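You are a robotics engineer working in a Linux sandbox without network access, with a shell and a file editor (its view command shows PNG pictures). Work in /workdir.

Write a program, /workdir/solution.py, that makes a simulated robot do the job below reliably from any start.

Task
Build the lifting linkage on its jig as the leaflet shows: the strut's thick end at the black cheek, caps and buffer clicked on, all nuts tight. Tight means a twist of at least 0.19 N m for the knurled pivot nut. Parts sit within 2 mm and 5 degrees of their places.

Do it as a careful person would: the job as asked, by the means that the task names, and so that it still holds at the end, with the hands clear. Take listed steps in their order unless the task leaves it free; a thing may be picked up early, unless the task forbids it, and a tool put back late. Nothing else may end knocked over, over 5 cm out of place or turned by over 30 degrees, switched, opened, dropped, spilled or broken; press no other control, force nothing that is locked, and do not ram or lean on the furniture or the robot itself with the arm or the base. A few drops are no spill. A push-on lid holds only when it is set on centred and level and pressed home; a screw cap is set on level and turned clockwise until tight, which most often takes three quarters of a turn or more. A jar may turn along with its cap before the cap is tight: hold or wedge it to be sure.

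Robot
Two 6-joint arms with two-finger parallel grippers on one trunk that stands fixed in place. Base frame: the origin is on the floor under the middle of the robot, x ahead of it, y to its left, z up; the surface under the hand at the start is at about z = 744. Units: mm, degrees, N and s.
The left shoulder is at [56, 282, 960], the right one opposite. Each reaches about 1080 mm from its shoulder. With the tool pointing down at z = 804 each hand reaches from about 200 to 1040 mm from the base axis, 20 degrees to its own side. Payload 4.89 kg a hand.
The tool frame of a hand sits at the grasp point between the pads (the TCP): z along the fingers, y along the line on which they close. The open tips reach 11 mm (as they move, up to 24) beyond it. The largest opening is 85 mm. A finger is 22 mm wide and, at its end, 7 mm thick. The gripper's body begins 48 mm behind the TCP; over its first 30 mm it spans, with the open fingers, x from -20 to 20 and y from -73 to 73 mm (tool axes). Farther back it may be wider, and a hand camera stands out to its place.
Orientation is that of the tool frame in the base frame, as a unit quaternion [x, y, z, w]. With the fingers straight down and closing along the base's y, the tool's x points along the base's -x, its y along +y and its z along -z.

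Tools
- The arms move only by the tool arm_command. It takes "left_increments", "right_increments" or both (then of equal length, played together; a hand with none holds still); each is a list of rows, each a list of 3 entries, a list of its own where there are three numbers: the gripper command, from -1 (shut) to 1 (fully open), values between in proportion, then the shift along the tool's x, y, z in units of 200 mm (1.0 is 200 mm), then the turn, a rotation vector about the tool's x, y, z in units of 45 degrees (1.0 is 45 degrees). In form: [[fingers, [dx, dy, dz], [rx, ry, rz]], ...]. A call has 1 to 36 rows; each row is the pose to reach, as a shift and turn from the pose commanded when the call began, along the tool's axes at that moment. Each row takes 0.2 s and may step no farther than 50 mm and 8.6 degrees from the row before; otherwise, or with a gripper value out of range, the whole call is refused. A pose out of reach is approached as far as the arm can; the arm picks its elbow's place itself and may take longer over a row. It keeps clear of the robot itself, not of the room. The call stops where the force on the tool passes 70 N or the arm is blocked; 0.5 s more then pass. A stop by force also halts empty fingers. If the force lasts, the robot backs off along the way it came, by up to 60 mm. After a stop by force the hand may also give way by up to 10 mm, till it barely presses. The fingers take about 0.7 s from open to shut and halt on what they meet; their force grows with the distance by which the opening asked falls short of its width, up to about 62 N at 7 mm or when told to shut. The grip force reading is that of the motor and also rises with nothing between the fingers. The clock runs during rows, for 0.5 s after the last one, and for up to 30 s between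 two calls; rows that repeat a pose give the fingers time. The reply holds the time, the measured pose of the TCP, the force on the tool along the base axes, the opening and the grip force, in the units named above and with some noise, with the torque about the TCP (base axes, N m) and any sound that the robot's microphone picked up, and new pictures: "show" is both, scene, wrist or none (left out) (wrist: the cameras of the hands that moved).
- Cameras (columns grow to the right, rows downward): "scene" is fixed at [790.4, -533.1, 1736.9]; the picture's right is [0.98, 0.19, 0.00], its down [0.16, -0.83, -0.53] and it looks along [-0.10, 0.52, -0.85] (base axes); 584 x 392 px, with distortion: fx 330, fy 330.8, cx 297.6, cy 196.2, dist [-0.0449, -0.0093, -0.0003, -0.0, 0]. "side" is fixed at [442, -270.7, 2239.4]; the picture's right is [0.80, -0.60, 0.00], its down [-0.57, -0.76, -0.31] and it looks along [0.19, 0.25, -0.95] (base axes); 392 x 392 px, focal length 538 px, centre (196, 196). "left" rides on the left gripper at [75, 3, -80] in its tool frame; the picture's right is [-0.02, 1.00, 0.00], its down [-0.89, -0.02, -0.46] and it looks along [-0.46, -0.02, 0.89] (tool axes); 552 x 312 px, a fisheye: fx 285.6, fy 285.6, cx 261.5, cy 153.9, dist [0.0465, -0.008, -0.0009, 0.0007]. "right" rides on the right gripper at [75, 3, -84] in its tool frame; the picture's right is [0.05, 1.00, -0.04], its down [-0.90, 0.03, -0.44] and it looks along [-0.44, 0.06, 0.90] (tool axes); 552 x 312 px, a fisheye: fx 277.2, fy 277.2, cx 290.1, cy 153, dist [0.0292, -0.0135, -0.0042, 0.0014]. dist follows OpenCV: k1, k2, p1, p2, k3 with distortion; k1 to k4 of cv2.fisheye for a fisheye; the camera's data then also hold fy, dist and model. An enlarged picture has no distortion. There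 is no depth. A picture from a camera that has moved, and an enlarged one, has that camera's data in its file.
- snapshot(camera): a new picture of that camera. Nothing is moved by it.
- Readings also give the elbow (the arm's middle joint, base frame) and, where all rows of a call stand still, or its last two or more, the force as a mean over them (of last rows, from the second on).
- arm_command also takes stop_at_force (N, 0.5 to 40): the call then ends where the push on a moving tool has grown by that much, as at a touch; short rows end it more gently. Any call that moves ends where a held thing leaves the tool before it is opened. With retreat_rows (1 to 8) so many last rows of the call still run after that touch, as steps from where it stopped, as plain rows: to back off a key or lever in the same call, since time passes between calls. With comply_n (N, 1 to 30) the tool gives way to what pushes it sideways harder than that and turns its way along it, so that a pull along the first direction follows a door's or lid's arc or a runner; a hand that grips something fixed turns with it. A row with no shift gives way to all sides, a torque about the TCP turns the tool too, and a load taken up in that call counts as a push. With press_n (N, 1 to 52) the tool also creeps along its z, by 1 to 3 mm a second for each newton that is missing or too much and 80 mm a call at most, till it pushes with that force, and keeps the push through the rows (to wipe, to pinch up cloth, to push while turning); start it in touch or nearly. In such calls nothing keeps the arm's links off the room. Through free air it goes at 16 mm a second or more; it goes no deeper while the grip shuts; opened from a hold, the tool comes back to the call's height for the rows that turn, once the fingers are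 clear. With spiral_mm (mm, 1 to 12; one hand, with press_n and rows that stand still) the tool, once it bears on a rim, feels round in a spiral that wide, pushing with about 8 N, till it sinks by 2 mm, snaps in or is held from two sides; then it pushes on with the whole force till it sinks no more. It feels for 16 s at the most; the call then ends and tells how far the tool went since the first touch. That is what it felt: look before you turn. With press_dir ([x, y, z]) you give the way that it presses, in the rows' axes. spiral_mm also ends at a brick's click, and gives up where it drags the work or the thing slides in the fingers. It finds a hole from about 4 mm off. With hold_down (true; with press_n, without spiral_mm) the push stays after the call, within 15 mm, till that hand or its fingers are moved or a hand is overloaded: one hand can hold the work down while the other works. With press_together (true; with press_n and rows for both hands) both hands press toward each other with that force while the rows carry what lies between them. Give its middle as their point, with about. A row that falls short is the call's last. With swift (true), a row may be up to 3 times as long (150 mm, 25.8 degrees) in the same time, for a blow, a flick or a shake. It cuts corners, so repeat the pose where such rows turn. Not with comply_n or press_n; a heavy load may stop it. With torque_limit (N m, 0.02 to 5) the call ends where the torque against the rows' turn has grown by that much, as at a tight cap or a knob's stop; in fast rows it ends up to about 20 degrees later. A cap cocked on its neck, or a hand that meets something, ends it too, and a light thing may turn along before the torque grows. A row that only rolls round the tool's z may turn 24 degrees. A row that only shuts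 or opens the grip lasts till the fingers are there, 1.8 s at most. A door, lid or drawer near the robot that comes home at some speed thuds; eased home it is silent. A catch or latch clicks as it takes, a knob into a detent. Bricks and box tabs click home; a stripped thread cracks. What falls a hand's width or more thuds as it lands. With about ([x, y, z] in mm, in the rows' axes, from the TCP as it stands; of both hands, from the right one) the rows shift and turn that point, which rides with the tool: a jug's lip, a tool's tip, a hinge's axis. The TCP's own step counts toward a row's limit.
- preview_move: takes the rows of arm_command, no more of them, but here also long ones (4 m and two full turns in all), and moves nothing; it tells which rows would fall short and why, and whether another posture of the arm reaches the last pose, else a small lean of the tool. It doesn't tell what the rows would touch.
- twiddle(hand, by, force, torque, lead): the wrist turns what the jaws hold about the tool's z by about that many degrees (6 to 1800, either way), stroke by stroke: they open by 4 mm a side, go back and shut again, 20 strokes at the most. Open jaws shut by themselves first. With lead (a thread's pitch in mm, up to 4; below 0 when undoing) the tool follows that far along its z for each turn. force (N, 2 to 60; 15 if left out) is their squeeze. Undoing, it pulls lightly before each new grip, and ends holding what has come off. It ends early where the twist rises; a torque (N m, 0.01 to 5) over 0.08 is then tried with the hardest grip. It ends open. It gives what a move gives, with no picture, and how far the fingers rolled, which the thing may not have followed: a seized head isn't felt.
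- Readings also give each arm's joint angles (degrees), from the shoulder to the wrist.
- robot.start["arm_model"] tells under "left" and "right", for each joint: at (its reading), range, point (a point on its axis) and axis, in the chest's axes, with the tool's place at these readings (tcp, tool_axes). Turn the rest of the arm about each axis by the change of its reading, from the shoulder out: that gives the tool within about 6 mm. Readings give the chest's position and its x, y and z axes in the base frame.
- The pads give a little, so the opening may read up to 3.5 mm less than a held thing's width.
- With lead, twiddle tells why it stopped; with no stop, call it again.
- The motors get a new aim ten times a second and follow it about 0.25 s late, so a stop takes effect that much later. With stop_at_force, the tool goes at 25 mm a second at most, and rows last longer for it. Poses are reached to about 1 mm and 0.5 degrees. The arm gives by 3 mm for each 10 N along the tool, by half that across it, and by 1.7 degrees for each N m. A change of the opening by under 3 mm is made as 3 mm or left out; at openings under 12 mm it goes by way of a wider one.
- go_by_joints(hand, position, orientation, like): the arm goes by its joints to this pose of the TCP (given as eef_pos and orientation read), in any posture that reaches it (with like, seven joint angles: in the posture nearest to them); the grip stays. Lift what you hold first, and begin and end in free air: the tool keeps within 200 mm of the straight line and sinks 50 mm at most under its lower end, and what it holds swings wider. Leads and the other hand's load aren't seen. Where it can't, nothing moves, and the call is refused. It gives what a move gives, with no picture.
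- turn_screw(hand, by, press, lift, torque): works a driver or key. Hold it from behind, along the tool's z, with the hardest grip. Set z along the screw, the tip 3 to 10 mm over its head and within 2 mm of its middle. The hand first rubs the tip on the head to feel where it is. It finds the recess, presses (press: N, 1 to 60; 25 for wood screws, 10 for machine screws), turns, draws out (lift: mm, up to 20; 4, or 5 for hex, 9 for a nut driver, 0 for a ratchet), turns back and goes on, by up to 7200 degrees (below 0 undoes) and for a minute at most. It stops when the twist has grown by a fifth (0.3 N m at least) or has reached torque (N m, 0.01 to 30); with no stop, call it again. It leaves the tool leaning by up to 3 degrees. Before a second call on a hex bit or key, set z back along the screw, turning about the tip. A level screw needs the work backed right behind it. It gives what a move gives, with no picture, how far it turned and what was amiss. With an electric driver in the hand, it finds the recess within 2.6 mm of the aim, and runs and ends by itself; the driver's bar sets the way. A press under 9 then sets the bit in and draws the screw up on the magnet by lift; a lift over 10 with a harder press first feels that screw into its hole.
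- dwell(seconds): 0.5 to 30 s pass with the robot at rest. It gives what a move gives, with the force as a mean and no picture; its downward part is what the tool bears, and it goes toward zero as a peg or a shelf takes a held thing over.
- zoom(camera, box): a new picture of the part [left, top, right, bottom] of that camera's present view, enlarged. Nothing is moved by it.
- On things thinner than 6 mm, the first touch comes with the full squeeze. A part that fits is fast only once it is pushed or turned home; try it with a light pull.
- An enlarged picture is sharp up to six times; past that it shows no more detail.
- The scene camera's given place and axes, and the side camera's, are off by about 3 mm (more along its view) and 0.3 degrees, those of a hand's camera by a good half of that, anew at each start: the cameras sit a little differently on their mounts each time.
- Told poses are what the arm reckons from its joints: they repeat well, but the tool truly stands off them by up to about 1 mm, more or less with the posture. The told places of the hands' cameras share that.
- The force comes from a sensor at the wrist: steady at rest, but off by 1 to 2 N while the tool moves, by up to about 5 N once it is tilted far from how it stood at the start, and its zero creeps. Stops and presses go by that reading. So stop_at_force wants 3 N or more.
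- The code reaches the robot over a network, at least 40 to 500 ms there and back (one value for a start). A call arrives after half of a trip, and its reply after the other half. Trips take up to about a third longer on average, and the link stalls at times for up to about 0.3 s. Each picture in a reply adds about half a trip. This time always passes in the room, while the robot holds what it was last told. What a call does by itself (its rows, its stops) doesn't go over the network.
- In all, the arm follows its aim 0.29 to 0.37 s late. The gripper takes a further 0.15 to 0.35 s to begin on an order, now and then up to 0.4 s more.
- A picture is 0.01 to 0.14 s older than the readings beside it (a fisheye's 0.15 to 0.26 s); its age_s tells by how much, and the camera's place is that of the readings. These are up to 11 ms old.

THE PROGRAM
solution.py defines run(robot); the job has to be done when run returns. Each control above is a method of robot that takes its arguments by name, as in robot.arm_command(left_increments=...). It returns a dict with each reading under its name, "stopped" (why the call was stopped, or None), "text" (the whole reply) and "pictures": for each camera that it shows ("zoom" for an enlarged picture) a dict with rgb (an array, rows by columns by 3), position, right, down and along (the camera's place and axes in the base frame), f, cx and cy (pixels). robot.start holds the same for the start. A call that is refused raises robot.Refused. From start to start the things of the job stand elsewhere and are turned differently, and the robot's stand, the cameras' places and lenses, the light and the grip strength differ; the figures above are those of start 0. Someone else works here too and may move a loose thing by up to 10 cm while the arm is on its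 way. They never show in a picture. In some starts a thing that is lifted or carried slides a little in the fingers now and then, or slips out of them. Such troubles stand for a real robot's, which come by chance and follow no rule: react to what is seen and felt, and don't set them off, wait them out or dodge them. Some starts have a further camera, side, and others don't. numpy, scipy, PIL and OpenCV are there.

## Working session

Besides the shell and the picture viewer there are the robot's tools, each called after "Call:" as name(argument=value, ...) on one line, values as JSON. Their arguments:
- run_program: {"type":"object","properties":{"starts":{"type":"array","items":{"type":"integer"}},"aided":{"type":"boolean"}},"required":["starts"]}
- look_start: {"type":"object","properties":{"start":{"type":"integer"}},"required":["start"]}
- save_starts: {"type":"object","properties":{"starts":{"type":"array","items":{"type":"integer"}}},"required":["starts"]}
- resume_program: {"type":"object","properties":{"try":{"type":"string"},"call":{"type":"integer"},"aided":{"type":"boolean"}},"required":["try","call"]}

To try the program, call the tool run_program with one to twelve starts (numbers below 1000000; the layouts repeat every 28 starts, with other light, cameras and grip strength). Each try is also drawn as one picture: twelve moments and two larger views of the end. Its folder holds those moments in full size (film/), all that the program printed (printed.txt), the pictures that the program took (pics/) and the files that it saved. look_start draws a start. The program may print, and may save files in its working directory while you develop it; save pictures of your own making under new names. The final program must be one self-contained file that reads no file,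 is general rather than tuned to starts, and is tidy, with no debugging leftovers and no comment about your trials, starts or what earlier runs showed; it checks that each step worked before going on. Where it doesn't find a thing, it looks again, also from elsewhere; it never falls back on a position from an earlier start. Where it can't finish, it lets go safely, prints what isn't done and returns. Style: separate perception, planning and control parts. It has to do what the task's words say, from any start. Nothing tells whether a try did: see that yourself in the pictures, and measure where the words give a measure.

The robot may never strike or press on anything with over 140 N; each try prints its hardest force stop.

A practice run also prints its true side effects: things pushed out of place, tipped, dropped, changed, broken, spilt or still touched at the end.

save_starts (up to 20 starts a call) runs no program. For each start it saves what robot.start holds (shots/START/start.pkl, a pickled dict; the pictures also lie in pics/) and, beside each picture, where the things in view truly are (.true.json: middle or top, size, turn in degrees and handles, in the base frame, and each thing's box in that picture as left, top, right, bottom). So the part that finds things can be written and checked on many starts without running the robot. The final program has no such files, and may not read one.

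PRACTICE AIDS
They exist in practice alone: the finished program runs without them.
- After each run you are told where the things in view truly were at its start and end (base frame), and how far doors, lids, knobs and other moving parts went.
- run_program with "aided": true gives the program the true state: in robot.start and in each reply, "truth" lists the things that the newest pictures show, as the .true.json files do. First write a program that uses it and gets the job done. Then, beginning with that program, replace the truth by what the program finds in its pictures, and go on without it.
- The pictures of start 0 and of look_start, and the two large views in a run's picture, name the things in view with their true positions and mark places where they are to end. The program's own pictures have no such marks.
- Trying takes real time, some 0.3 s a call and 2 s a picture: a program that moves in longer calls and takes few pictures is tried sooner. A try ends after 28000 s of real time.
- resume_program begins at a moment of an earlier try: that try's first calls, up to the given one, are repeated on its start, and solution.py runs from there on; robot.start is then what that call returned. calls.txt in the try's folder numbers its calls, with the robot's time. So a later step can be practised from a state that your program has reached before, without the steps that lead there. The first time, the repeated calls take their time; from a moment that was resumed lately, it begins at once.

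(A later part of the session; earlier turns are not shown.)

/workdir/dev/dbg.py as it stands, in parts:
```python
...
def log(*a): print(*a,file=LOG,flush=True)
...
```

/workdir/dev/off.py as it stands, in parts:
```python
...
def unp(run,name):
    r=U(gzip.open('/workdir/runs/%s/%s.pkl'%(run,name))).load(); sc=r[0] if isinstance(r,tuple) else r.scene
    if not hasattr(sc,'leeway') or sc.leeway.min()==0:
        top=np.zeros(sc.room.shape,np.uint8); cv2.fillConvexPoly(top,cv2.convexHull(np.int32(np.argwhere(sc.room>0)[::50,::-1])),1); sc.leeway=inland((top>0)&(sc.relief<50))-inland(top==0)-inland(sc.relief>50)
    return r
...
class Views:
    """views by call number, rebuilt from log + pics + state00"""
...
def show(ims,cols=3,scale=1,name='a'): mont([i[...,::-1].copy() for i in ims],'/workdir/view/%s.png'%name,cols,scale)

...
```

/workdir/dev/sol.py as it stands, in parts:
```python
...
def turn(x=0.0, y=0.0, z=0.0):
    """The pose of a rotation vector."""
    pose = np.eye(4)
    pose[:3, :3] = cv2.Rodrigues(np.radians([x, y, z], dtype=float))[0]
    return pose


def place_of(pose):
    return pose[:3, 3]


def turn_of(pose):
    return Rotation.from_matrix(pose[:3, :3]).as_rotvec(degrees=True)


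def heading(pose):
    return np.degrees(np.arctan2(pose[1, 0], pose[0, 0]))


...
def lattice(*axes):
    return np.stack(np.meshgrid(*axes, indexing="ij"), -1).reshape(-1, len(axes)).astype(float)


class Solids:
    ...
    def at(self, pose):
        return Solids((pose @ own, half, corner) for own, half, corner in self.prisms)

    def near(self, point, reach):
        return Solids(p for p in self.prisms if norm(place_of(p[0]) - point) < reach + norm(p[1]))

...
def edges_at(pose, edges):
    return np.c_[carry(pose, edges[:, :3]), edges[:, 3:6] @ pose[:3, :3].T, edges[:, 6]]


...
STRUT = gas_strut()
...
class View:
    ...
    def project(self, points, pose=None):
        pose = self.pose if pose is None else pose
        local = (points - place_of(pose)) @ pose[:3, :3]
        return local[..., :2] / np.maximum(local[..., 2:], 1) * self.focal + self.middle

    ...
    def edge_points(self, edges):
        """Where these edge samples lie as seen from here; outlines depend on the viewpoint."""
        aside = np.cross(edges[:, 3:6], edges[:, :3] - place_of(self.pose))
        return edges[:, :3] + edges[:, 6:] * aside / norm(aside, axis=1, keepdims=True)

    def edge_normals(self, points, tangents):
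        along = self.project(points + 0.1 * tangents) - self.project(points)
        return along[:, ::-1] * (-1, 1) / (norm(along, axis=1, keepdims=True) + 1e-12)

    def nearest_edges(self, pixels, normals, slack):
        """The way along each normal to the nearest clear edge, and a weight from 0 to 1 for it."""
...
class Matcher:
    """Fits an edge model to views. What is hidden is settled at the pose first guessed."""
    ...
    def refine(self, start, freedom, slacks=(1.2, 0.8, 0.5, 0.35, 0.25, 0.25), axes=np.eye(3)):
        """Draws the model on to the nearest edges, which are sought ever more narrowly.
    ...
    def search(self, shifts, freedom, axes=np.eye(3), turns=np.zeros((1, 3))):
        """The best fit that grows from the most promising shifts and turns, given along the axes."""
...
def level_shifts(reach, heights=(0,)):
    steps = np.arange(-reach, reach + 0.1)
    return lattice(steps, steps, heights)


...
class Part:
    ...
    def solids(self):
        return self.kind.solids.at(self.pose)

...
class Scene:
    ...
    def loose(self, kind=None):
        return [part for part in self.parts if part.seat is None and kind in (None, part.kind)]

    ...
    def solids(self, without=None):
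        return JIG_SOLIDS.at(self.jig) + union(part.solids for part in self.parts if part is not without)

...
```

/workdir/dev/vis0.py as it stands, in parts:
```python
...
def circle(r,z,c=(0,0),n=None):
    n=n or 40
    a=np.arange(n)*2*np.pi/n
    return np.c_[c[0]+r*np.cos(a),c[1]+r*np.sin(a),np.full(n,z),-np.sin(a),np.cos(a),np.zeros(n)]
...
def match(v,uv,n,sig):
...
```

Call:
run_program(starts=[5,17,29,31,33,36,38])

```text
start 5: the program ran to its end; ended at 1114 s after 610 calls; force stops 0; side effects: none; picture: runs/025_start5/film.png
truly, at the start (base frame, mm): pinned column cheek middle [793.0, 235.0, 771.0], turned 105.0 degrees; outer column cheek middle [793.0, 383.0, 759.0], turned -31.0 degrees; flanged bush middle [610.0, -35.0, 755.0], turned -100.0 degrees; flanged bush middle [624.0, -104.0, 755.0], turned -74.0 degrees; pinned head cheek middle [816.0, -289.0, 771.0], turned -76.0 degrees; outer head cheek middle [673.0, -422.0, 759.0], turned -51.0 degrees; flanged bush middle [691.0, -259.0, 755.0], turned -102.0 degrees; flanged bush middle [559.0, -441.0, 755.0], turned -95.0 degrees; gas strut middle [516.0, -264.0, 752.0], turned -84.0 degrees; linkage bar middle [555.0, 118.0, 754.0], turned -105.0 degrees; linkage bar middle [644.0, 183.0, 754.0], turned -110.0 degrees; eye cap middle [604.0, -236.0, 747.0], turned -163.0 degrees; knurled pivot nut middle [640.0, -322.0, 749.0], turned -115.0 degrees; knurled pivot nut middle [618.0, 335.0, 749.0], turned -26.0 degrees; eye cap middle [537.0, 310.0, 747.0], turned 88.0 degrees; knurled pivot nut middle [575.0, -550.0, 749.0], turned -85.0 degrees
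truly, at the end (base frame, mm): pinned column cheek middle [775.0, 101.0, 781.0], turned -93.0 degrees; outer column cheek middle [776.0, 101.0, 790.0], turned -93.0 degrees; flanged bush middle [817.0, 98.0, 773.0], turned -88.0 degrees; flanged bush middle [734.0, 103.0, 773.0], turned -94.0 degrees; pinned head cheek middle [759.0, -179.0, 781.0], turned -93.0 degrees; outer head cheek middle [746.0, -281.0, 747.0], turned -92.0 degrees; flanged bush middle [718.0, -177.0, 773.0], turned 180.0 degrees; flanged bush middle [802.0, -182.0, 773.0], turned -113.0 degrees; gas strut middle [767.0, -39.0, 772.0], turned -89.0 degrees; linkage bar middle [810.0, -42.0, 775.0], turned -93.0 degrees; linkage bar middle [726.0, -37.0, 775.0], turned -93.0 degrees; eye cap middle [770.0, -162.0, 781.0], turned 148.0 degrees; knurled pivot nut middle [640.0, -322.0, 749.0], turned -115.0 degrees; knurled pivot nut middle [618.0, 335.0, 749.0], turned -26.0 degrees; eye cap middle [764.0, 83.0, 781.0], turned 25.0 degrees; knurled pivot nut middle [575.0, -550.0, 749.0], turned -85.0 degrees
Stopped: no outer head cheek is found within reach. Not done: outer head cheek on its pins, knurled pivot nut on the rear column pin.

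start 17: the program ran to its end; ended at 769 s after 446 calls; force stops 0; side effects: none; picture: runs/025_start17/film.png
truly, at the start (base frame, mm): pinned column cheek middle [897.0, -406.0, 774.0], turned -86.0 degrees; outer column cheek middle [721.0, 265.0, 763.0], turned -46.0 degrees; flanged bush middle [700.0, 118.0, 759.0], turned 106.0 degrees; flanged bush middle [788.0, -441.0, 759.0], turned 94.0 degrees; pinned head cheek middle [803.0, 165.0, 774.0], turned 91.0 degrees; outer head cheek middle [790.0, -532.0, 763.0], turned 48.0 degrees; flanged bush middle [474.0, -329.0, 759.0], turned 134.0 degrees; flanged bush middle [463.0, -387.0, 759.0], turned -61.0 degrees; gas strut middle [528.0, -276.0, 760.0], turned -100.0 degrees; linkage bar middle [529.0, 85.0, 757.0], turned 95.0 degrees; linkage bar middle [624.0, 5.0, 757.0], turned 94.0 degrees; eye cap middle [522.0, 306.0, 751.0], turned 45.0 degrees; knurled pivot nut middle [596.0, -328.0, 752.0], turned -68.0 degrees; knurled pivot nut middle [633.0, -298.0, 752.0], turned -162.0 degrees; eye cap middle [621.0, 355.0, 751.0], turned -97.0 degrees; knurled pivot nut middle [494.0, -525.0, 752.0], turned -32.0 degrees
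truly, at the end (base frame, mm): pinned column cheek middle [750.0, 23.0, 784.0], turned -92.0 degrees; outer column cheek middle [749.0, 23.0, 793.0], turned -93.0 degrees; flanged bush middle [792.0, 21.0, 777.0], turned 59.0 degrees; flanged bush middle [780.0, -258.0, 777.0], turned 46.0 degrees; pinned head cheek middle [738.0, -257.0, 784.0], turned -92.0 degrees; outer head cheek middle [738.0, -257.0, 793.0], turned 88.0 degrees; flanged bush middle [708.0, 25.0, 777.0], turned 102.0 degrees; flanged bush middle [696.0, -255.0, 777.0], turned -63.0 degrees; gas strut middle [744.0, -117.0, 775.0], turned -88.0 degrees; linkage bar middle [703.0, -115.0, 778.0], turned -92.0 degrees; linkage bar middle [786.0, -118.0, 778.0], turned -92.0 degrees; eye cap middle [739.0, 5.0, 784.0], turned -33.0 degrees; knurled pivot nut middle [596.0, -328.0, 752.0], turned -68.0 degrees; knurled pivot nut middle [633.0, -298.0, 752.0], turned -162.0 degrees; eye cap middle [749.0, -239.0, 784.0], turned -130.0 degrees; knurled pivot nut middle [494.0, -525.0, 752.0], turned -32.0 degrees

start 29: the program ran to its end; ended at 768 s after 414 calls; force stops 0; side effects: none; picture: runs/025_start29/film.png
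truly, at the start (base frame, mm): pinned column cheek middle [714.0, 351.0, 763.0], turned -91.0 degrees; outer column cheek middle [856.0, -232.0, 750.0], turned 149.0 degrees; flanged bush middle [515.0, 6.0, 747.0], turned 33.0 degrees; flanged bush middle [613.0, 14.0, 747.0], turned 164.0 degrees; pinned head cheek middle [824.0, -162.0, 763.0], turned -66.0 degrees; outer head cheek middle [649.0, 448.0, 750.0], turned 82.0 degrees; flanged bush middle [491.0, -134.0, 747.0], turned 153.0 degrees; flanged bush middle [722.0, -341.0, 747.0], turned -104.0 degrees; gas strut middle [584.0, -171.0, 755.0], turned -74.0 degrees; linkage bar middle [430.0, 262.0, 746.0], turned -80.0 degrees; linkage bar middle [530.0, 223.0, 746.0], turned -87.0 degrees; eye cap middle [619.0, -123.0, 739.0], turned -89.0 degrees; knurled pivot nut middle [435.0, 486.0, 741.0], turned -74.0 degrees; knurled pivot nut middle [499.0, 507.0, 741.0], turned -75.0 degrees; eye cap middle [694.0, -252.0, 739.0], turned 117.0 degrees; knurled pivot nut middle [560.0, -391.0, 741.0], turned 135.0 degrees
truly, at the end (base frame, mm): pinned column cheek middle [678.0, 236.0, 773.0], turned -81.0 degrees; outer column cheek middle [678.0, 236.0, 782.0], turned 100.0 degrees; flanged bush middle [719.0, 243.0, 765.0], turned 27.0 degrees; flanged bush middle [682.0, -47.0, 765.0], turned 144.0 degrees; pinned head cheek middle [724.0, -40.0, 773.0], turned -81.0 degrees; outer head cheek middle [724.0, -40.0, 782.0], turned 99.0 degrees; flanged bush middle [636.0, 229.0, 765.0], turned 147.0 degrees; flanged bush middle [765.0, -33.0, 765.0], turned -109.0 degrees; gas strut middle [701.0, 98.0, 764.0], turned -76.0 degrees; linkage bar middle [660.0, 91.0, 767.0], turned -80.0 degrees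; linkage bar middle [742.0, 105.0, 767.0], turned -81.0 degrees; eye cap middle [671.0, 217.0, 773.0], turned -169.0 degrees; knurled pivot nut middle [435.0, 486.0, 741.0], turned -74.0 degrees; knurled pivot nut middle [499.0, 507.0, 741.0], turned -75.0 degrees; eye cap middle [731.0, -20.0, 773.0], turned 81.0 degrees; knurled pivot nut middle [560.0, -391.0, 741.0], turned 135.0 degrees

start 31: the program ran to its end; ended at 888 s after 403 calls; force stops 0; side effects: none; picture: runs/025_start31/film.png
truly, at the start (base frame, mm): pinned column cheek middle [861.0, 177.0, 766.0], turned 56.0 degrees; outer column cheek middle [796.0, -467.0, 755.0], turned -53.0 degrees; flanged bush middle [684.0, -73.0, 751.0], turned -74.0 degrees; flanged bush middle [546.0, -123.0, 751.0], turned -1.0 degrees; pinned head cheek middle [760.0, -324.0, 766.0], turned -101.0 degrees; outer head cheek middle [889.0, 293.0, 755.0], turned 45.0 degrees; flanged bush middle [680.0, -140.0, 751.0], turned -92.0 degrees; flanged bush middle [667.0, -230.0, 751.0], turned 160.0 degrees; gas strut middle [581.0, -215.0, 758.0], turned -102.0 degrees; linkage bar middle [639.0, 165.0, 749.0], turned -96.0 degrees; linkage bar middle [722.0, 120.0, 749.0], turned -111.0 degrees; eye cap middle [671.0, -445.0, 743.0], turned 75.0 degrees; knurled pivot nut middle [616.0, -409.0, 744.0], turned 58.0 degrees; knurled pivot nut middle [927.0, 376.0, 744.0], turned 50.0 degrees; eye cap middle [676.0, 424.0, 743.0], turned 51.0 degrees; knurled pivot nut middle [646.0, -172.0, 744.0], turned -97.0 degrees
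truly, at the end (base frame, mm): pinned column cheek middle [847.0, 63.0, 776.0], turned -101.0 degrees; outer column cheek middle [848.0, 63.0, 786.0], turned -101.0 degrees; flanged bush middle [889.0, 55.0, 769.0], turned -70.0 degrees; flanged bush middle [754.0, -205.0, 769.0], turned -3.0 degrees; pinned head cheek middle [795.0, -212.0, 776.0], turned -101.0 degrees; outer head cheek middle [795.0, -212.0, 786.0], turned 79.0 degrees; flanged bush middle [807.0, 71.0, 769.0], turned -133.0 degrees; flanged bush middle [836.0, -220.0, 769.0], turned 149.0 degrees; gas strut middle [821.0, -75.0, 767.0], turned -96.0 degrees; linkage bar middle [781.0, -67.0, 770.0], turned -101.0 degrees; linkage bar middle [863.0, -83.0, 771.0], turned -101.0 degrees; eye cap middle [808.0, -197.0, 776.0], turned 64.0 degrees; knurled pivot nut middle [616.0, -409.0, 744.0], turned 58.0 degrees; knurled pivot nut middle [927.0, 376.0, 744.0], turned 50.0 degrees; eye cap middle [834.0, 47.0, 776.0], turned -33.0 degrees; knurled pivot nut middle [646.0, -172.0, 744.0], turned -97.0 degrees

start 33: the program ran to its end; ended at 1517 s after 701 calls; force stops 0; side effects: none; picture: runs/025_start33/film.png
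truly, at the start (base frame, mm): pinned column cheek middle [793.0, 235.0, 771.0], turned 105.0 degrees; outer column cheek middle [793.0, 383.0, 759.0], turned -31.0 degrees; flanged bush middle [610.0, -35.0, 755.0], turned -100.0 degrees; flanged bush middle [624.0, -104.0, 755.0], turned -74.0 degrees; pinned head cheek middle [816.0, -289.0, 771.0], turned -76.0 degrees; outer head cheek middle [673.0, -422.0, 759.0], turned -51.0 degrees; flanged bush middle [691.0, -259.0, 755.0], turned -102.0 degrees; flanged bush middle [559.0, -441.0, 755.0], turned -95.0 degrees; gas strut middle [503.0, -264.0, 752.0], turned -86.0 degrees; linkage bar middle [555.0, 118.0, 754.0], turned -105.0 degrees; linkage bar middle [644.0, 183.0, 754.0], turned -110.0 degrees; eye cap middle [604.0, -236.0, 747.0], turned -163.0 degrees; knurled pivot nut middle [640.0, -322.0, 749.0], turned -115.0 degrees; knurled pivot nut middle [618.0, 335.0, 749.0], turned -26.0 degrees; eye cap middle [537.0, 310.0, 747.0], turned 88.0 degrees; knurled pivot nut middle [575.0, -550.0, 749.0], turned -85.0 degrees
truly, at the end (base frame, mm): pinned column cheek middle [775.0, 101.0, 781.0], turned -93.0 degrees; outer column cheek middle [793.0, 383.0, 759.0], turned -31.0 degrees; flanged bush middle [610.0, -35.0, 755.0], turned -100.0 degrees; flanged bush middle [624.0, -104.0, 755.0], turned -74.0 degrees; pinned head cheek middle [759.0, -179.0, 781.0], turned -93.0 degrees; outer head cheek middle [673.0, -422.0, 759.0], turned -51.0 degrees; flanged bush middle [691.0, -259.0, 755.0], turned -102.0 degrees; flanged bush middle [559.0, -441.0, 755.0], turned -95.0 degrees; gas strut middle [503.0, -264.0, 752.0], turned -86.0 degrees; linkage bar middle [555.0, 118.0, 754.0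], turned -105.0 degrees; linkage bar middle [644.0, 183.0, 754.0], turned -110.0 degrees; eye cap middle [604.0, -236.0, 747.0], turned -163.0 degrees; knurled pivot nut middle [640.0, -322.0, 749.0], turned -115.0 degrees; knurled pivot nut middle [618.0, 335.0, 749.0], turned -26.0 degrees; eye cap middle [537.0, 310.0, 747.0], turned 88.0 degrees; knurled pivot nut middle [575.0, -550.0, 749.0], turned -85.0 degrees
Stopped: no gas strut is found within reach. Not done: gas strut on the studs, eye cap on the column stud, eye cap on the head stud, buffer on its peg, flanged bush on the rear column pin, flanged bush on the front column pin, flanged bush on the rear head pin, flanged bush on the front head pin, linkage bar on the rear bushes, linkage bar on the front bushes, outer column cheek on its pins, outer head cheek on its pins, knurled pivot nut on the rear column pin.

start 36: the program ran to its end; ended at 876 s after 452 calls; force stops 0; side effects: none; picture: runs/025_start36/film.png
truly, at the start (base frame, mm): pinned column cheek middle [830.0, 144.0, 759.0], turned -74.0 degrees; outer column cheek middle [758.0, -541.0, 748.0], turned -135.0 degrees; flanged bush middle [629.0, -526.0, 744.0], turned -21.0 degrees; flanged bush middle [693.0, -375.0, 744.0], turned -112.0 degrees; pinned head cheek middle [907.0, -383.0, 759.0], turned 50.0 degrees; outer head cheek middle [864.0, 225.0, 748.0], turned -10.0 degrees; flanged bush middle [657.0, -136.0, 744.0], turned 167.0 degrees; flanged bush middle [611.0, -400.0, 744.0], turned 76.0 degrees; gas strut middle [598.0, -223.0, 748.0], turned -32.0 degrees; linkage bar middle [590.0, 53.0, 742.0], turned -102.0 degrees; linkage bar middle [675.0, 72.0, 742.0], turned -95.0 degrees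; eye cap middle [517.0, -471.0, 736.0], turned 44.0 degrees; knurled pivot nut middle [638.0, 293.0, 737.0], turned -146.0 degrees; knurled pivot nut middle [807.0, 358.0, 737.0], turned -60.0 degrees; eye cap middle [746.0, -377.0, 736.0], turned 19.0 degrees; knurled pivot nut middle [591.0, -327.0, 737.0], turned -111.0 degrees
truly, at the end (base frame, mm): pinned column cheek middle [811.0, -14.0, 769.0], turned -103.0 degrees; outer column cheek middle [811.0, -14.0, 779.0], turned -103.0 degrees; flanged bush middle [708.0, -277.0, 762.0], turned -19.0 degrees; flanged bush middle [771.0, -4.0, 762.0], turned -171.0 degrees; pinned head cheek middle [749.0, -287.0, 769.0], turned -103.0 degrees; outer head cheek middle [748.0, -287.0, 779.0], turned -103.0 degrees; flanged bush middle [852.0, -23.0, 762.0], turned 169.0 degrees; flanged bush middle [789.0, -296.0, 762.0], turned 48.0 degrees; gas strut middle [780.0, -150.0, 760.0], turned -98.0 degrees; linkage bar middle [821.0, -159.0, 763.0], turned -103.0 degrees; linkage bar middle [740.0, -141.0, 763.0], turned -103.0 degrees; knurled pivot nut middle [638.0, 293.0, 737.0], turned -146.0 degrees; knurled pivot nut middle [807.0, 358.0, 737.0], turned -60.0 degrees; eye cap middle [798.0, -29.0, 769.0], turned -128.0 degrees; knurled pivot nut middle [591.0, -327.0, 737.0], turned -111.0 degrees; knurled pivot nut middle [517.0, -534.0, 737.0], turned 83.0 degrees

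start 38: the program ran to its end; ended at 745 s after 417 calls; force stops 0; side effects: none; picture: runs/025_start38/film.png
truly, at the start (base frame, mm): pinned column cheek middle [907.0, -43.0, 776.0], turned 105.0 degrees; outer column cheek middle [970.0, -200.0, 763.0], turned -124.0 degrees; flanged bush middle [580.0, -65.0, 760.0], turned -161.0 degrees; flanged bush middle [665.0, 91.0, 760.0], turned -104.0 degrees; pinned head cheek middle [761.0, 468.0, 776.0], turned 70.0 degrees; outer head cheek middle [778.0, 608.0, 763.0], turned 131.0 degrees; flanged bush middle [667.0, -228.0, 760.0], turned 16.0 degrees; flanged bush middle [619.0, 155.0, 760.0], turned 178.0 degrees; gas strut middle [624.0, 5.0, 762.0], turned -156.0 degrees; linkage bar middle [544.0, 300.0, 759.0], turned -79.0 degrees; linkage bar middle [641.0, 360.0, 759.0], turned -98.0 degrees; eye cap middle [745.0, -45.0, 752.0], turned 38.0 degrees; knurled pivot nut middle [553.0, 642.0, 754.0], turned -88.0 degrees; knurled pivot nut middle [610.0, 618.0, 754.0], turned 177.0 degrees; eye cap middle [809.0, -11.0, 752.0], turned -178.0 degrees; knurled pivot nut middle [788.0, -119.0, 754.0], turned -76.0 degrees
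truly, at the end (base frame, mm): pinned column cheek middle [772.0, 344.0, 786.0], turned -80.0 degrees; outer column cheek middle [772.0, 344.0, 795.0], turned -80.0 degrees; flanged bush middle [861.0, 76.0, 778.0], turned -166.0 degrees; flanged bush middle [730.0, 337.0, 778.0], turned -110.0 degrees; pinned head cheek middle [820.0, 68.0, 786.0], turned -80.0 degrees; outer head cheek middle [820.0, 69.0, 795.0], turned 100.0 degrees; flanged bush middle [779.0, 61.0, 778.0], turned 11.0 degrees; flanged bush middle [813.0, 352.0, 778.0], turned 173.0 degrees; gas strut middle [796.0, 206.0, 777.0], turned -75.0 degrees; linkage bar middle [755.0, 199.0, 780.0], turned -80.0 degrees; linkage bar middle [837.0, 214.0, 780.0], turned 100.0 degrees; eye cap middle [765.0, 325.0, 786.0], turned -57.0 degrees; knurled pivot nut middle [553.0, 642.0, 754.0], turned -88.0 degrees; knurled pivot nut middle [610.0, 618.0, 754.0], turned 177.0 degrees; eye cap middle [827.0, 88.0, 785.0], turned -122.0 degrees; knurled pivot nut middle [788.0, -119.0, 754.0], turned -76.0 degrees
```

```bash
cd /workdir && python3 tools/sum.py 025 | cut -c1-1100; awk '/^SEAT 13 /{f=1} f' runs/025_start5/log.txt | sed -E "s/, 'press_dir[^}]*//; s/ M \[[^]]*\]//" | cut -c1-230 | head -42
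```

```text
025_start5 2:stop(gas,48); 2:stop(gas,27); 10:SLIP; 10:IF166 0.81 n1086 t0 z-0.1 False; 10:IF167 0.56 n558 t4 z-21.8 False False; 10:IF168 0.56 n555 t4 z-21.4 False False; 10:IF169 0.49 n748 t3 z-12.5 False; 10:IF170 0.76 n1086 t1 z-0.7 False; 10:IF171 0.53 n644 t2 z-8.7 False; 10:IF172 0.38 n1086 t5 z-1.9; 10:IF173 0.50 n741 t3 z-13.8 False; 10:moved; 10:IF176 0.74 n1086 t1 z-1.3; 10:IF177 0.71 n1086 t0 z-1.6; 10:pushed [-0.57 -0.59]; 11:pushed [-0.57 -0.49]; 13:SLIP; 13:IF223 0.97 n558 t0 z-0.1; 13:SLIP; 13:IF232 0.94 n558 t0 z-0.3; 13:nofind; END real 1123 cpu 160 mem 559
025_start17 0:moved; 0:IF2 0.72 n1291 t0 z-0.5; 1:cost18; 2:pushed [ 2.45 -0.25]; 2:pushed [0.05 0.05]; 10:pushed [ 2.15 -0.25]; 10:pushed [-0.45 -0.45]; 11:pushed [ 1.81 -0.15]; 11:pushed [-0.49 -0.55]; END real 954 cpu 74 mem 511
025_start29 -1:IF0 0.75 n563 t0 z-0.5; -1:IF1 0.74 n562 t0 z-0.4; 0:T'the fingers met something',); 0:IF6 0.73 n1284 t0 z-0.2; 2:pushed [-0.06 -0.26]; 7:slid F105 0.80>0.68 [-0.12 -0.38 -0.51] [ 0.06 -2.27 -0. ]; 7:slid F107 0.81>0.72 [-0.36 -0.08 -0.3 ] [ 0.12 -2.87 -0. ]; 7:slid F109 0.82>0.71 [-0.34 0.01 -0.26] [ 0.07 -2.78 -0. ]; END real 772 cpu 83 mem 516
025_start31 0:cost12; 3:pushed [-0.23]; 10:pushed [ 0.57 -0.23]; 11:pushed [ 1.97 -0.23]; 11:pushed [-0.63 -0.53]; 12:slid F163 0.81>0.36 [0.33 0.03 1.78] [-0.11 2.08 0.2 ]; nutplan [('r', 2.3, True), ('r', 2.3, True), ('r', 2.3, True), ('l', 15.3, False)]; END real 950 cpu 65 mem 518
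025_start33 2:moved; 2:IF28 0.46 n1491 t18 z-2.3; 2:IF29 0.21 n1058 t22 z-21.8 False; 2:IF30 0.23 n1541 t38 z49.9 False; 2:IF31 0.46 n1505 t3 z-0.7; 2:IF32 0.28 n1362 t8 z-6.5 False False; 2:IF33 0.33 n1528 t19 z-34.5 False; 2:IF34 0.66 n1853 t63 z-28.7 False; 2:nofind; 2:IF35 0.46 n1497 t4 z-0.4; 2:IF36 0.45 n1503 t10 z-1.3; 2:IF37 0.58 n1915 t62 z-34.3 False; 2:IF38 0.30 n1512 t10 z4.5; 2:nofind; 2:IF39 0.46 n1489 t12 z-0.6; 2:IF40 0.62 n1827 t63 z-29.1 False; 2:IF41 0.38 n709 t18 z-10.8 False False; 2:IF42 0.58 n1886 t62 z-32.3 False; 2:nofind; 2:IF43 0.47 n1489 t14 z-1.6; 2:nofind; 2:IF44 0.46 n1499 t12 z-0.6; 2:IF45 0.24 n1486 t26 z27.1 False; 2:IF46 0.29 n1508 t15 z4.7; 2:nofind; 2:IF47 0.47 n1499 t6 z-1.1; 2:IF48 0.54 n1783 t59 z-0.1; 2:stop(gas,74); 2:moved; 2:IF51 0.46 n1531 t48 z-1.8; 2:IF52 0.33 n1532 t22 z-27.4 False; 2:IF53 0.66 n1886 t62 z-4.6 False; 2:nofind; 2:IF54 0.47 n1489 t9 z-0.1; 2:IF55 0.25 n1473 t25 z20.5; 2:IF56 0.50 n1660 t59 z-24.1 False; 2:IF57 0.48 n1491 t11 z-0.0; 2:nofind; 2:IF58 0.46 n1488 t18 z-2.3; 2:IF59 0.48 n1486 t16 z0.2; 2:nofind; 2:IF60 0.47 n1
025_start36 -1:IF0 0.79 n562 t0 z-0.4; 1:stop(gas,1); 1:stop(gas,3); 1:moved; 1:IF30 0.74 n1120 t0 z-0.3; 10:pushed [-0.3 -0.4]; 11:pushed [ 1.2 -0.2]; 13:stop(outer,15); 13:slid F202 0.92>0.82 [ 0.15 -0.49 0.54] [ 0.09 -0.09 0.04]; 13:slid F204 0.90>0.81 [-0.22 0.04 0.53] [ 0.09 -0.37 -0. ]; 13:slid F206 0.90>0.79 [-0.23 0.01 0.58] [-0.04 -0.31 0.02]; nutplan [('r', 2.1, True), ('r', 2.1, True), ('r', 5.6, True), ('l', 14.6, False)]; END real 927 cpu 99 mem 504
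025_start38 0:cost19; 6:slid F85 0.87>0.77 [-1. 0.47 0.06] [ 0.02 -2.37 -0. ]; 11:pushed [ 0.36 -0.54]; 12:stop(outer,20); 13:SLIP; 13:IF187 0.91 n558 t8 z0.5; nutplan [('l', 2.2, True), ('r', 15.0, False), ('l', 5.3, True), ('l', 2.2, True)]; nutplan [('l', 2.1, True), ('r', 14.9, False), ('l', 5.2, True), ('l', 2.1, True)]; END real 850 cpu 73 mem 503
SEAT 13 outer head cheek on its pins call 560 cpu 147 {'snapshot': 1, 'arm_command': 705, 'zoom': 169} t= 1014.4
TROUBLE Trouble ('there is no way to its seat',)
  #561 arm l rows 17  t 1019.2 r2 p [418.2, 559.3, 1087.9] F [-0.1, -0.6, 0.4] o 63.3 0.0 
 LEG right outer head cheek last cost 0.9 w 56 [ 673. -423.  754.] [-1. -0. 39.] -> [ 758.9 -178.8  786.1] [-0. -0. -3.]
  #562 arm r rows 14  t 1023.4 r2 p [671.5, -424.1, 838.9] F [-1.5, -0.5, 0.7] o 62.6 0.1 
   F215 locate sup 0.98 n 186 [-0.5   0.31  0.69] [ 0.14  0.19 -0.02]
   F216 locate sup 0.98 n 186 [-0.   -0.    0.01] [ 0.  0. -0.]
  #564 arm r rows 5  t 1025.3 r1 p [672.2, -422.2, 797.6] F [-1.0, -0.7, 0.8] o 62.6 0.0 
   F217 locate sup 0.86 n 372 [-0.05  0.14 -0.43] [0.32 0.18 0.  ]
   F218 locate sup 0.99 n 186 [-0.1   0.05 -0.15] [-0.  0.  0.]
  #566 arm r rows 6 {'stop_at_force': 6.0} t 1027.5 r1 p [672.7, -422.3, 775.6] F [-0.6, -0.1, 0.9] o 62.6 0.0 
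  #567 arm r rows 2  t 1030.0 r2 p [672.6, -422.2, 775.7] F [-0.6, -0.1, 0.8] o 56.0 31.6 
   F219 check_hold sup 0.91 n 168 [0.23 0.31 0.  ] [-0.07  0.08 -0.06]
   F220 check_hold sup 0.92 n 168 [0.14 0.31 0.19] [-0.02 -0.02 -0.07]
  #569 arm r rows 5  t 1032.0 r1 p [672.6, -422.3, 800.3] F [-1.0, -0.6, -1.3] o 56.0 31.9 
   F221 check_hold sup 0.90 n 168 [0.01 0.   0.  ] [-0.02 -0.01 -0.  ]
   F222 check_hold sup 0.91 n 168 [-0.09  0.    0.2 ] [ 0.03 -0.11 -0.01]
  #571 arm r rows 18  t 1035.3 r2 p [738.6, -258.9, 826.7] F [-1.7, -0.7, 0.1] o 7.7 1.8 stopped in row 13 (right hand): the held thing left the tool; the commanded pose is now the measured one
TROUBLE Trouble ('the right arm was stopped (stopped in row 13 (right hand): the held thing left the tool; the commanded pose is now the measured one)',)
  #572 arm r rows 2  t 1037.1 r1 p [738.4, -258.4, 826.8] F [-1.3, -1.1, 0.2] o 62.6 0.1 
  #573 arm r rows 5  t 1038.9 r1 p [738.2, -258.3, 861.9] F [-1.3, -0.4, 0.0] o 62.6 0.0 
  #574 arm r rows 10  t 1042.3 r1 p [648.1, -328.1, 1042.1] F [-1.7, -0.4, -0.7] o 85.0 0.1 
  #576 arm r rows 8  t 1044.8 r1 p [648.8, -189.3, 1042.9] F [-1.6, -0.9, -0.1] o 85.0 0.1 
  #578 arm r rows 8  t 1047.2 r1 p [758.5, -258.5, 1043.2] F [-2.0, -0.1, -0.3] o 85.0 0.1 
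   SUSPECTS 579 [[726.0, -290.0, 742.0], [751.0, -283.0, 742.0], [737.0, -120.0, 754.0], [756.0, -183.0, 783.0]]
  #580 arm r rows 16  t 1053.3 r2 p [730.0, -263.5, 908.5] F [-0.7, -0.2, 1.1] o 85.0 0.0 
  #582 arm r rows 14  t 1057.1 r1 p [701.9, -281.8, 909.0] F [-1.4, -0.1, 0.7] o 85.0 0.1 
  #584 arm r rows 15  t 1061.0 r2 p [713.1, -311.9, 908.6] F [-1.0, 0.0, 0.4] o 85.0 0.2 
   F223 identify [581, 583, 585]
   INSPECT outer head cheek [ 726. -290.  742.] sup 0.97 n 558 tilt 0 z -0.1 True True
 LEG right outer head cheek last cost 1.4 w 56 [ 726. -290.  742.] [-0. -0. 16.] -> [ 758.9 -178.8  786.1] [-0. -0. -3.]
  #586 arm r rows 13  t 1067.7 r3 p [726.2, -290.5, 828.8] F [-1.3, -0.1, 0.8] o 63.3 0.0 
   F224 locate sup 0.99 n 186 [-0.14 -0.04 -0.11] [-0.03  0.11 -0.02]
   F225 locate sup 0.99 n 186 [-0. -0.  0.] [-0.  0.  0.]
  #588 arm r rows 5  t 1069.7 r1 p [725.8, -289.8, 786.0] F [-0.9, -0.7, 0.7] o 63.3 0.1 
   F226 locate sup 0.97 n 372 [ 0.05  0.06 -0.08] [ 0.06  0.01 -0.  ]
   F227 locate sup 0.99 n 186 [ 0.05  0.06 -0.06] [ 0. -0.  0.]
  #590 arm r rows 6 {'stop_at_force': 6.0} t 1071.8 r1 p [726.2, -289.6, 763.5] F [-1.0, -0.4, 0.8] o 63.3 0.0 
  #591 arm r rows 2  t 1074.1 r1 p [726.2, -289.7, 763.5] F [-0.7, -0.6, 0.5] o 56.0 31.4 
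   F228 check_hold sup 0.88 n 168 [0.2  0.19 0.  ] [-0.08  0.12  0.07]
   F229 check_hold sup 0.92 n 168 [0.04 0.18 0.33] [ 0.01 -0.05  0.06]
  #593 arm r rows 5  t 1076.1 r1 p [725.7, -289.7, 788.1] F [-0.9, -0.1, -1.2] o 56.0 31.5 
```

```bash
cd /workdir && awk '/^SEAT 2 /{f=1} f' runs/025_start33/log.txt | sed -E "s/, 'press_dir[^}]*//; s/ M \[[^]]*\]//" | cut -c1-200 | head -16; cat dev/sf.py; cat dev/showfit.py; cd dev; python3 sf.py 3 025_start33=26,28
```

```text
SEAT 2 gas strut on the studs call 98 cpu 38 {'snapshot': 2, 'arm_command': 106, 'zoom': 28} t= 189.1
TROUBLE Trouble ('there is no way to its seat',)
 LEG right gas strut last cost 5.5 w 19 [ 504. -266.  753.] [ -0.  -0. -86.] -> [766.1 -38.8 771.7] [ -0.  -0. -89.]
  #99 arm r rows 15  t 193.3 r2 p [494.6, -146.7, 942.4] F [0.4, -0.1, 0.3] o 85.3 0.1 
   F26 locate sup 0.48 n 508 [-0.17  1.26 -1.32] [-6.24 88.27 -0.41]
   F27 locate sup 0.40 n 383 [-0.19 -0.06 -0.37] [ 0. -0. -0.]
TROUBLE Trouble ('the gas strut is not where it was seen',)
  #102 arm r rows 17  t 197.8 r2 p [430.5, -336.1, 1041.9] F [-0.3, 0.4, -0.6] o 85.3 0.0 
  #104 arm r rows 8  t 200.2 r1 p [429.6, -196.2, 1042.3] F [-0.9, -0.1, -0.8] o 85.3 0.0 
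  #106 arm r rows 8  t 202.6 r1 p [540.0, -264.8, 1043.5] F [-1.3, 0.8, -1.0] o 85.3 0.1 
   SUSPECTS 107 [[504.0, -264.0, 751.0], [566.0, -120.0, 742.0], [662.0, -2.0, 793.0]]
  #108 arm r rows 16  t 209.6 r3 p [482.7, -214.8, 981.7] F [-0.1, -1.2, 0.4] o 85.3 0.1 
  #110 arm r rows 15  t 213.4 r2 p [450.3, -275.7, 981.6] F [-0.2, 0.5, -0.3] o 85.3 0.2 
  #112 arm r rows 15  t 217.3 r2 p [506.9, -317.8, 981.8] F [-0.8, -0.1, -0.6] o 85.3 0.0 
   F28 identify [109, 111, 113]
   INSPECT gas strut [ 504. -264.  751.] sup 0.46 n 1491 tilt 18 z -2.3 True True
from off import *
def fitims(run,specs):
    V,C=load(run); V={v.n:v for v in V if v}; F=pickle.load(open('/workdir/runs/%s/fits.pkl'%run,'rb')); ims=[]
    for i,k in specs:
        f=F[i]; im=draw(V[f['views'][k]],[(np.float64(f['edges'][k]),f['pose'],(255,0,255))]); m=(im==(255,0,255)).all(2); im[cv2.dilate(np.uint8(m),np.ones((2,2)))>0]=(255,0,255)
        im=cv2.resize(im,(330,330),interpolation=cv2.INTER_AREA); cv2.putText(im,'%s F%d'%(run[4:],i),(3,14),0,.5,(255,255,0)); ims.append(im)
    return ims
if __name__=='__main__':
    ims=[]
    for a in sys.argv[2:]:
        r,fs=a.split('='); ims+=fitims(r,[(int(x.split(':')[0]),int((x+':-1').split(':')[1])) for x in fs.split(',')])
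    show(ims,int(sys.argv[1]),1)
from load import *
run=sys.argv[1]; V,C=load(run); V={v.n:v for v in V if v}; F=pickle.load(open('/workdir/runs/%s/fits.pkl'%run,'rb')); ims=[]
for a in sys.argv[4:]:
    if a[0]=='n': im=V[int(a[1:])].rgb[...,::-1].copy(); cv2.putText(im,a,(3,14),0,.5,(0,255,255)); ims.append(im); continue
    i,*sel=a.split(':'); f=F[int(i)]
    for k,(n,e) in enumerate(zip(f['views'],f['edges'])):
        if sel and str(k) not in sel: continue
        im=draw(V[n],[(np.float64(e),f['pose'],(255,0,255))])[...,::-1].copy(); cv2.putText(im,'F%s n%d'%(i,n),(3,14),0,.5,(0,255,255)); ims.append(im)
mont(ims,'/workdir/view/a.png',int(sys.argv[2]),float(sys.argv[3]))
```

View /workdir/view/a.png

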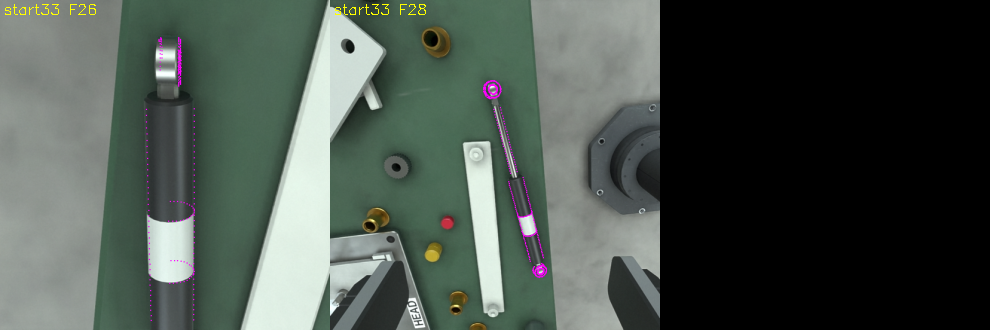

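```bash
cd /workdir/dev && cat > t10.py <<'EOF'
from off import *
W=Views('025_start33'); job=unp('025_start33','state02'); sc=job.scene
part=sc.loose(STRUT)[0]; views=[W[100],W[101]]
others=sc.solids(without=part).near(place_of(part.pose),200)
A=turn(z=heading(part.pose))[:3,:3]
f=Matcher(views,STRUT.edges,part.pose,others+part.solids).search(level_shifts(6),(3,3,2,10,1,2),A,lattice(np.arange(-90,90,10),[0],[0]))
print(f.support,f.seen,turn_of(inv(part.pose)@f.pose))
m=Matcher(views,STRUT.edges,f.pose,others+STRUT.solids.at(f.pose))
g=m.refine(f.pose,(3,3,2,10,1,2),axes=A); print(g.support,g.seen,turn_of(inv(part.pose)@g.pose),place_of(g.pose))
ims=[]
for v,e,s in m.shown:
    E=edges_at(g.pose,e); P=v.edge_points(E); px=v.project(P); w=v.nearest_edges(px,v.edge_normals(P,E[:,3:6]),max(1,.25*s))[1]
    im=cv2.resize(v.rgb,None,fx=2,fy=2,interpolation=cv2.INTER_CUBIC)
    for p,x in zip(px,w): cv2.circle(im,tuple(np.int32(2*p+1)),1,(0,255,0) if x>.5 else (255,0,0),-1)
    ims.append(im); print(v.faint,s)
show(ims,2,1)
EOF
python3 t10.py
```

```text
0.4779059544072401 508 [-88.49  -0.17  -0.21]
0.4288980344186352 653 [-85.9    0.33   0.3 ] [ 503.19 -263.96  752.35]
2.0 3.4319011109233597
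2.0 4.3100862264955495
```

View /workdir/view/a.png

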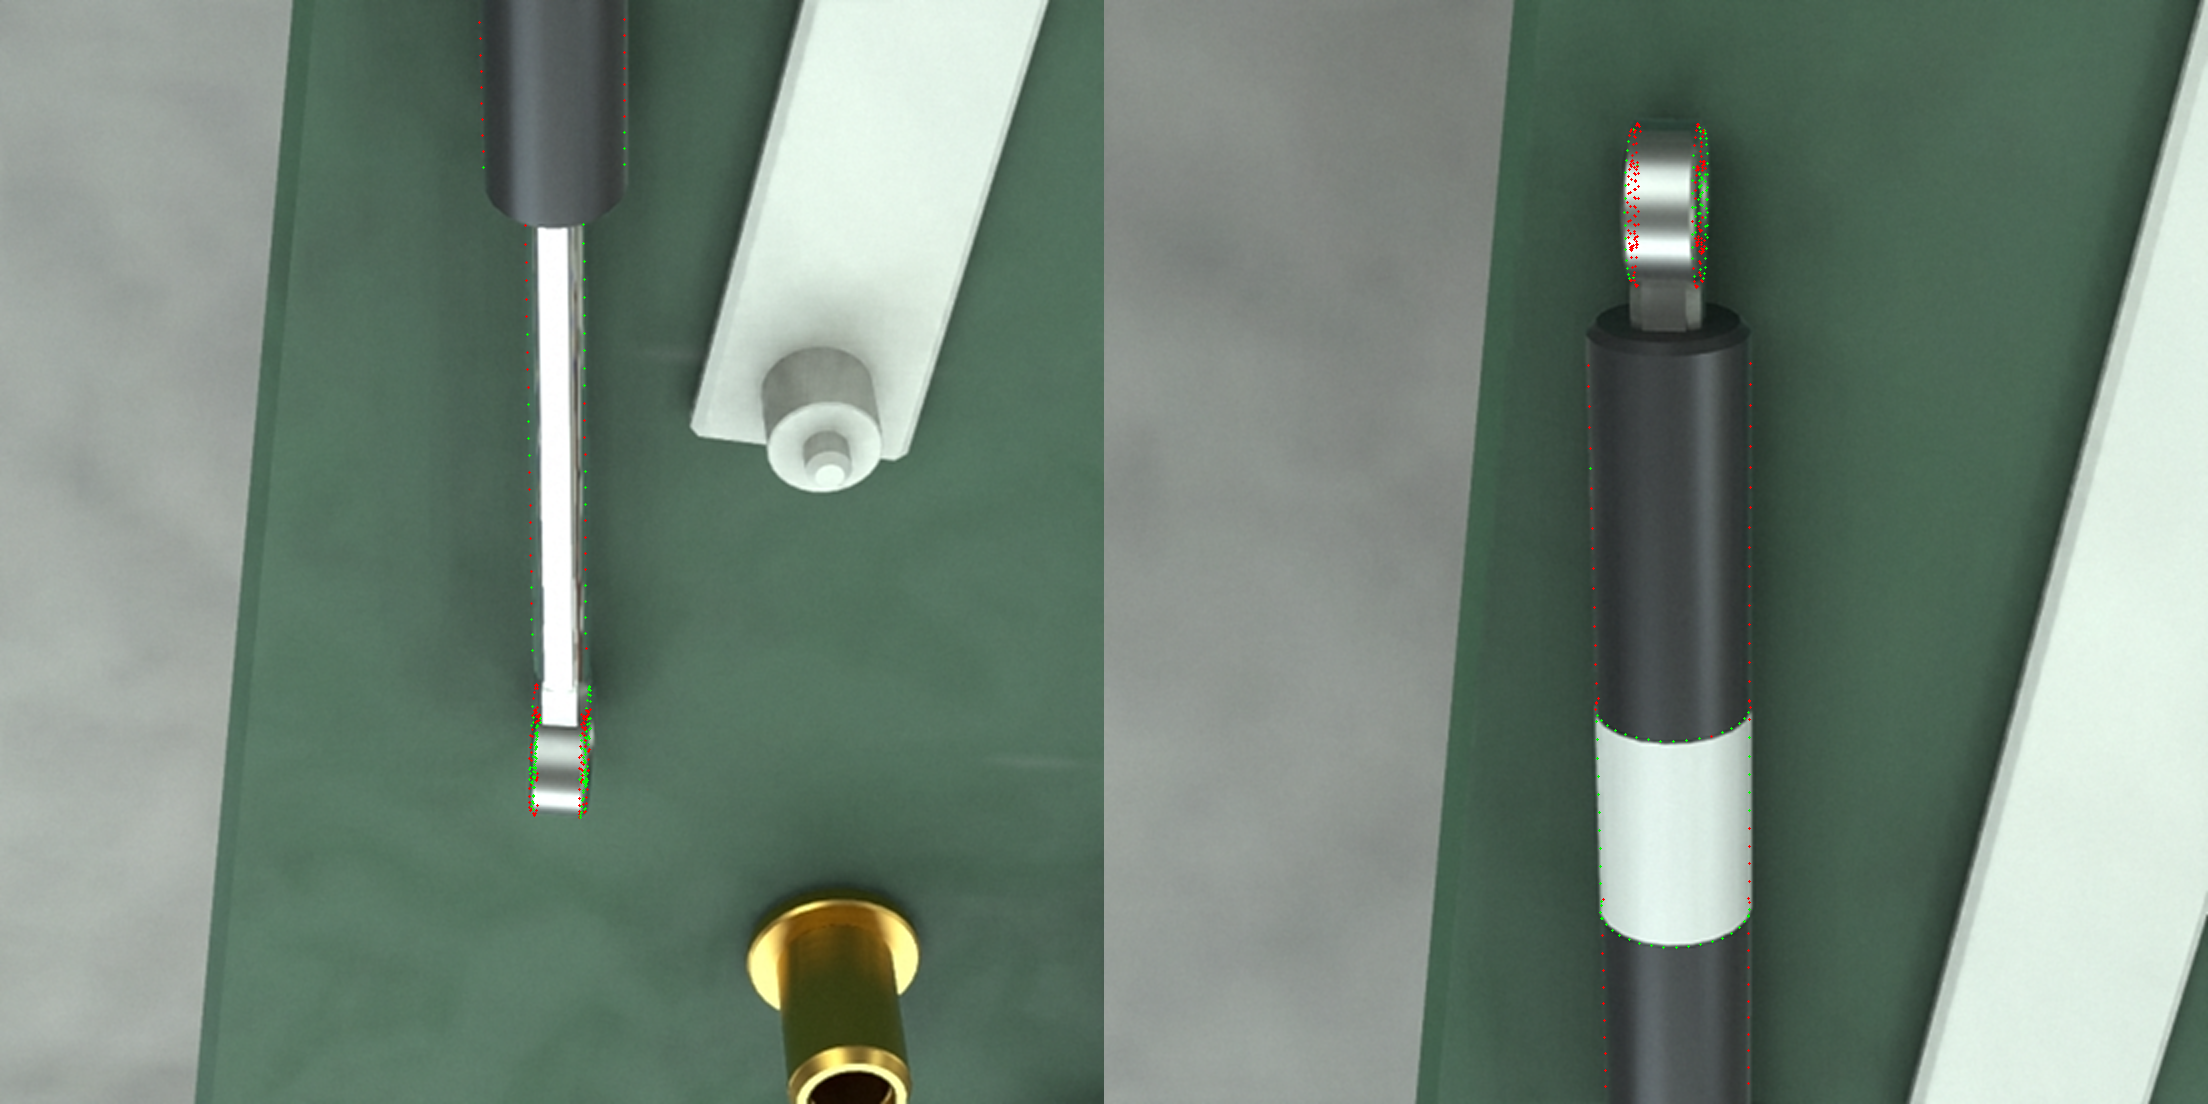

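```bash
cd /workdir && cat > tools/sup.py <<'EOF'
import sys,re,glob,collections,numpy as np
T=collections.defaultdict(list); Fa=collections.defaultdict(list); I=collections.defaultdict(list); H=collections.defaultdict(list); J=[]
for run in sys.argv[1:]:
  for d in glob.glob('/workdir/runs/'+run+'_*'):
    L=open(d+'/log.txt').read().split('\n'); kind=None
    for i,l in enumerate(L):
        if l.startswith(' LEG'): kind=re.match(r' LEG \w+ (.*?) (last|stop)',l)[1]
        if ' locate sup' in l and ' locate sup' in L[i-1]:
            (Fa if 'not where' in L[i+1] else T)[kind].append(float(l.split()[3]))
        if ' check_hold sup' in l and ' check_hold sup' not in L[i+1]:
            H[kind].append(max(float(x.split()[3]) for x in L[i-1:i+1] if 'check_hold' in x))
        if 'locate_jig' in l: J.append(float(l.split()[3]))
        m=re.match(r'   INSPECT (.*?) \[.*sup ([\d.]+) .*',l)
        if m and 'False' not in l: I[m[1]].append(float(m[2]))
for k in T: print(k,len(T[k]),'true',sorted(T[k])[:4],'moved',sorted(Fa[k])[-5:],'hold',sorted(H[k])[:3],'\n     insp',[x for x in sorted(I[k]) if .3<x<.68])
print(sorted(J)[:10])
EOF
python3 tools/sup.py 018 019 020 021 023 025
```

```text
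pinned column cheek 88 true [0.59, 0.59, 0.6, 0.62] moved [0.08, 0.1] hold [0.52, 0.54, 0.59] 
     insp []
pinned head cheek 100 true [0.58, 0.62, 0.62, 0.66] moved [0.06, 0.1, 0.36, 0.41] hold [0.61, 0.62, 0.62] 
     insp []
gas strut 172 true [0.56, 0.57, 0.57, 0.58] moved [0.4, 0.44] hold [0.54, 0.64, 0.64] 
     insp [0.32, 0.34, 0.34, 0.35, 0.36, 0.45, 0.46, 0.46, 0.46, 0.46, 0.46, 0.46, 0.46, 0.46, 0.46, 0.47, 0.47, 0.47, 0.47, 0.47, 0.48, 0.48, 0.48, 0.49, 0.5, 0.54, 0.66]
eye cap 219 true [0.49, 0.59, 0.59, 0.68] moved [0.01, 0.03, 0.06, 0.31] hold [0.5, 0.52, 0.56] 
     insp [0.37, 0.37, 0.37, 0.38, 0.62, 0.65, 0.66, 0.66, 0.66, 0.66, 0.67, 0.67]
buffer 102 true [0.6, 0.61, 0.65, 0.68] moved [0.01] hold [0.58, 0.65, 0.66] 
     insp [0.6, 0.64, 0.67, 0.67]
flanged bush 347 true [0.46, 0.71, 0.71, 0.72] moved [0.35] hold [0.54, 0.58, 0.66] 
     insp [0.38, 0.39, 0.39, 0.39, 0.39, 0.39, 0.4, 0.4, 0.41, 0.41, 0.41, 0.42, 0.43, 0.44, 0.47, 0.57, 0.61, 0.61, 0.64, 0.65, 0.65, 0.65, 0.66, 0.66]
linkage bar 233 true [0.55, 0.57, 0.68, 0.68] moved [0.13, 0.37] hold [0.44, 0.47, 0.47] 
     insp [0.38, 0.66]
outer column cheek 72 true [0.62, 0.65, 0.66, 0.66] moved [] hold [0.62, 0.63, 0.65] 
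     insp [0.43, 0.46]
outer head cheek 76 true [0.91, 0.91, 0.94, 0.94] moved [] hold [0.82, 0.83, 0.83] 
     insp []
knurled pivot nut 197 true [0.53, 0.53, 0.55, 0.55] moved [0.02] hold [0.45, 0.6, 0.6] 
     insp [0.57, 0.58, 0.59, 0.61, 0.63, 0.64, 0.65, 0.66]
[0.45, 0.45, 0.46, 0.47, 0.47, 0.48, 0.49, 0.49, 0.5, 0.5]
```

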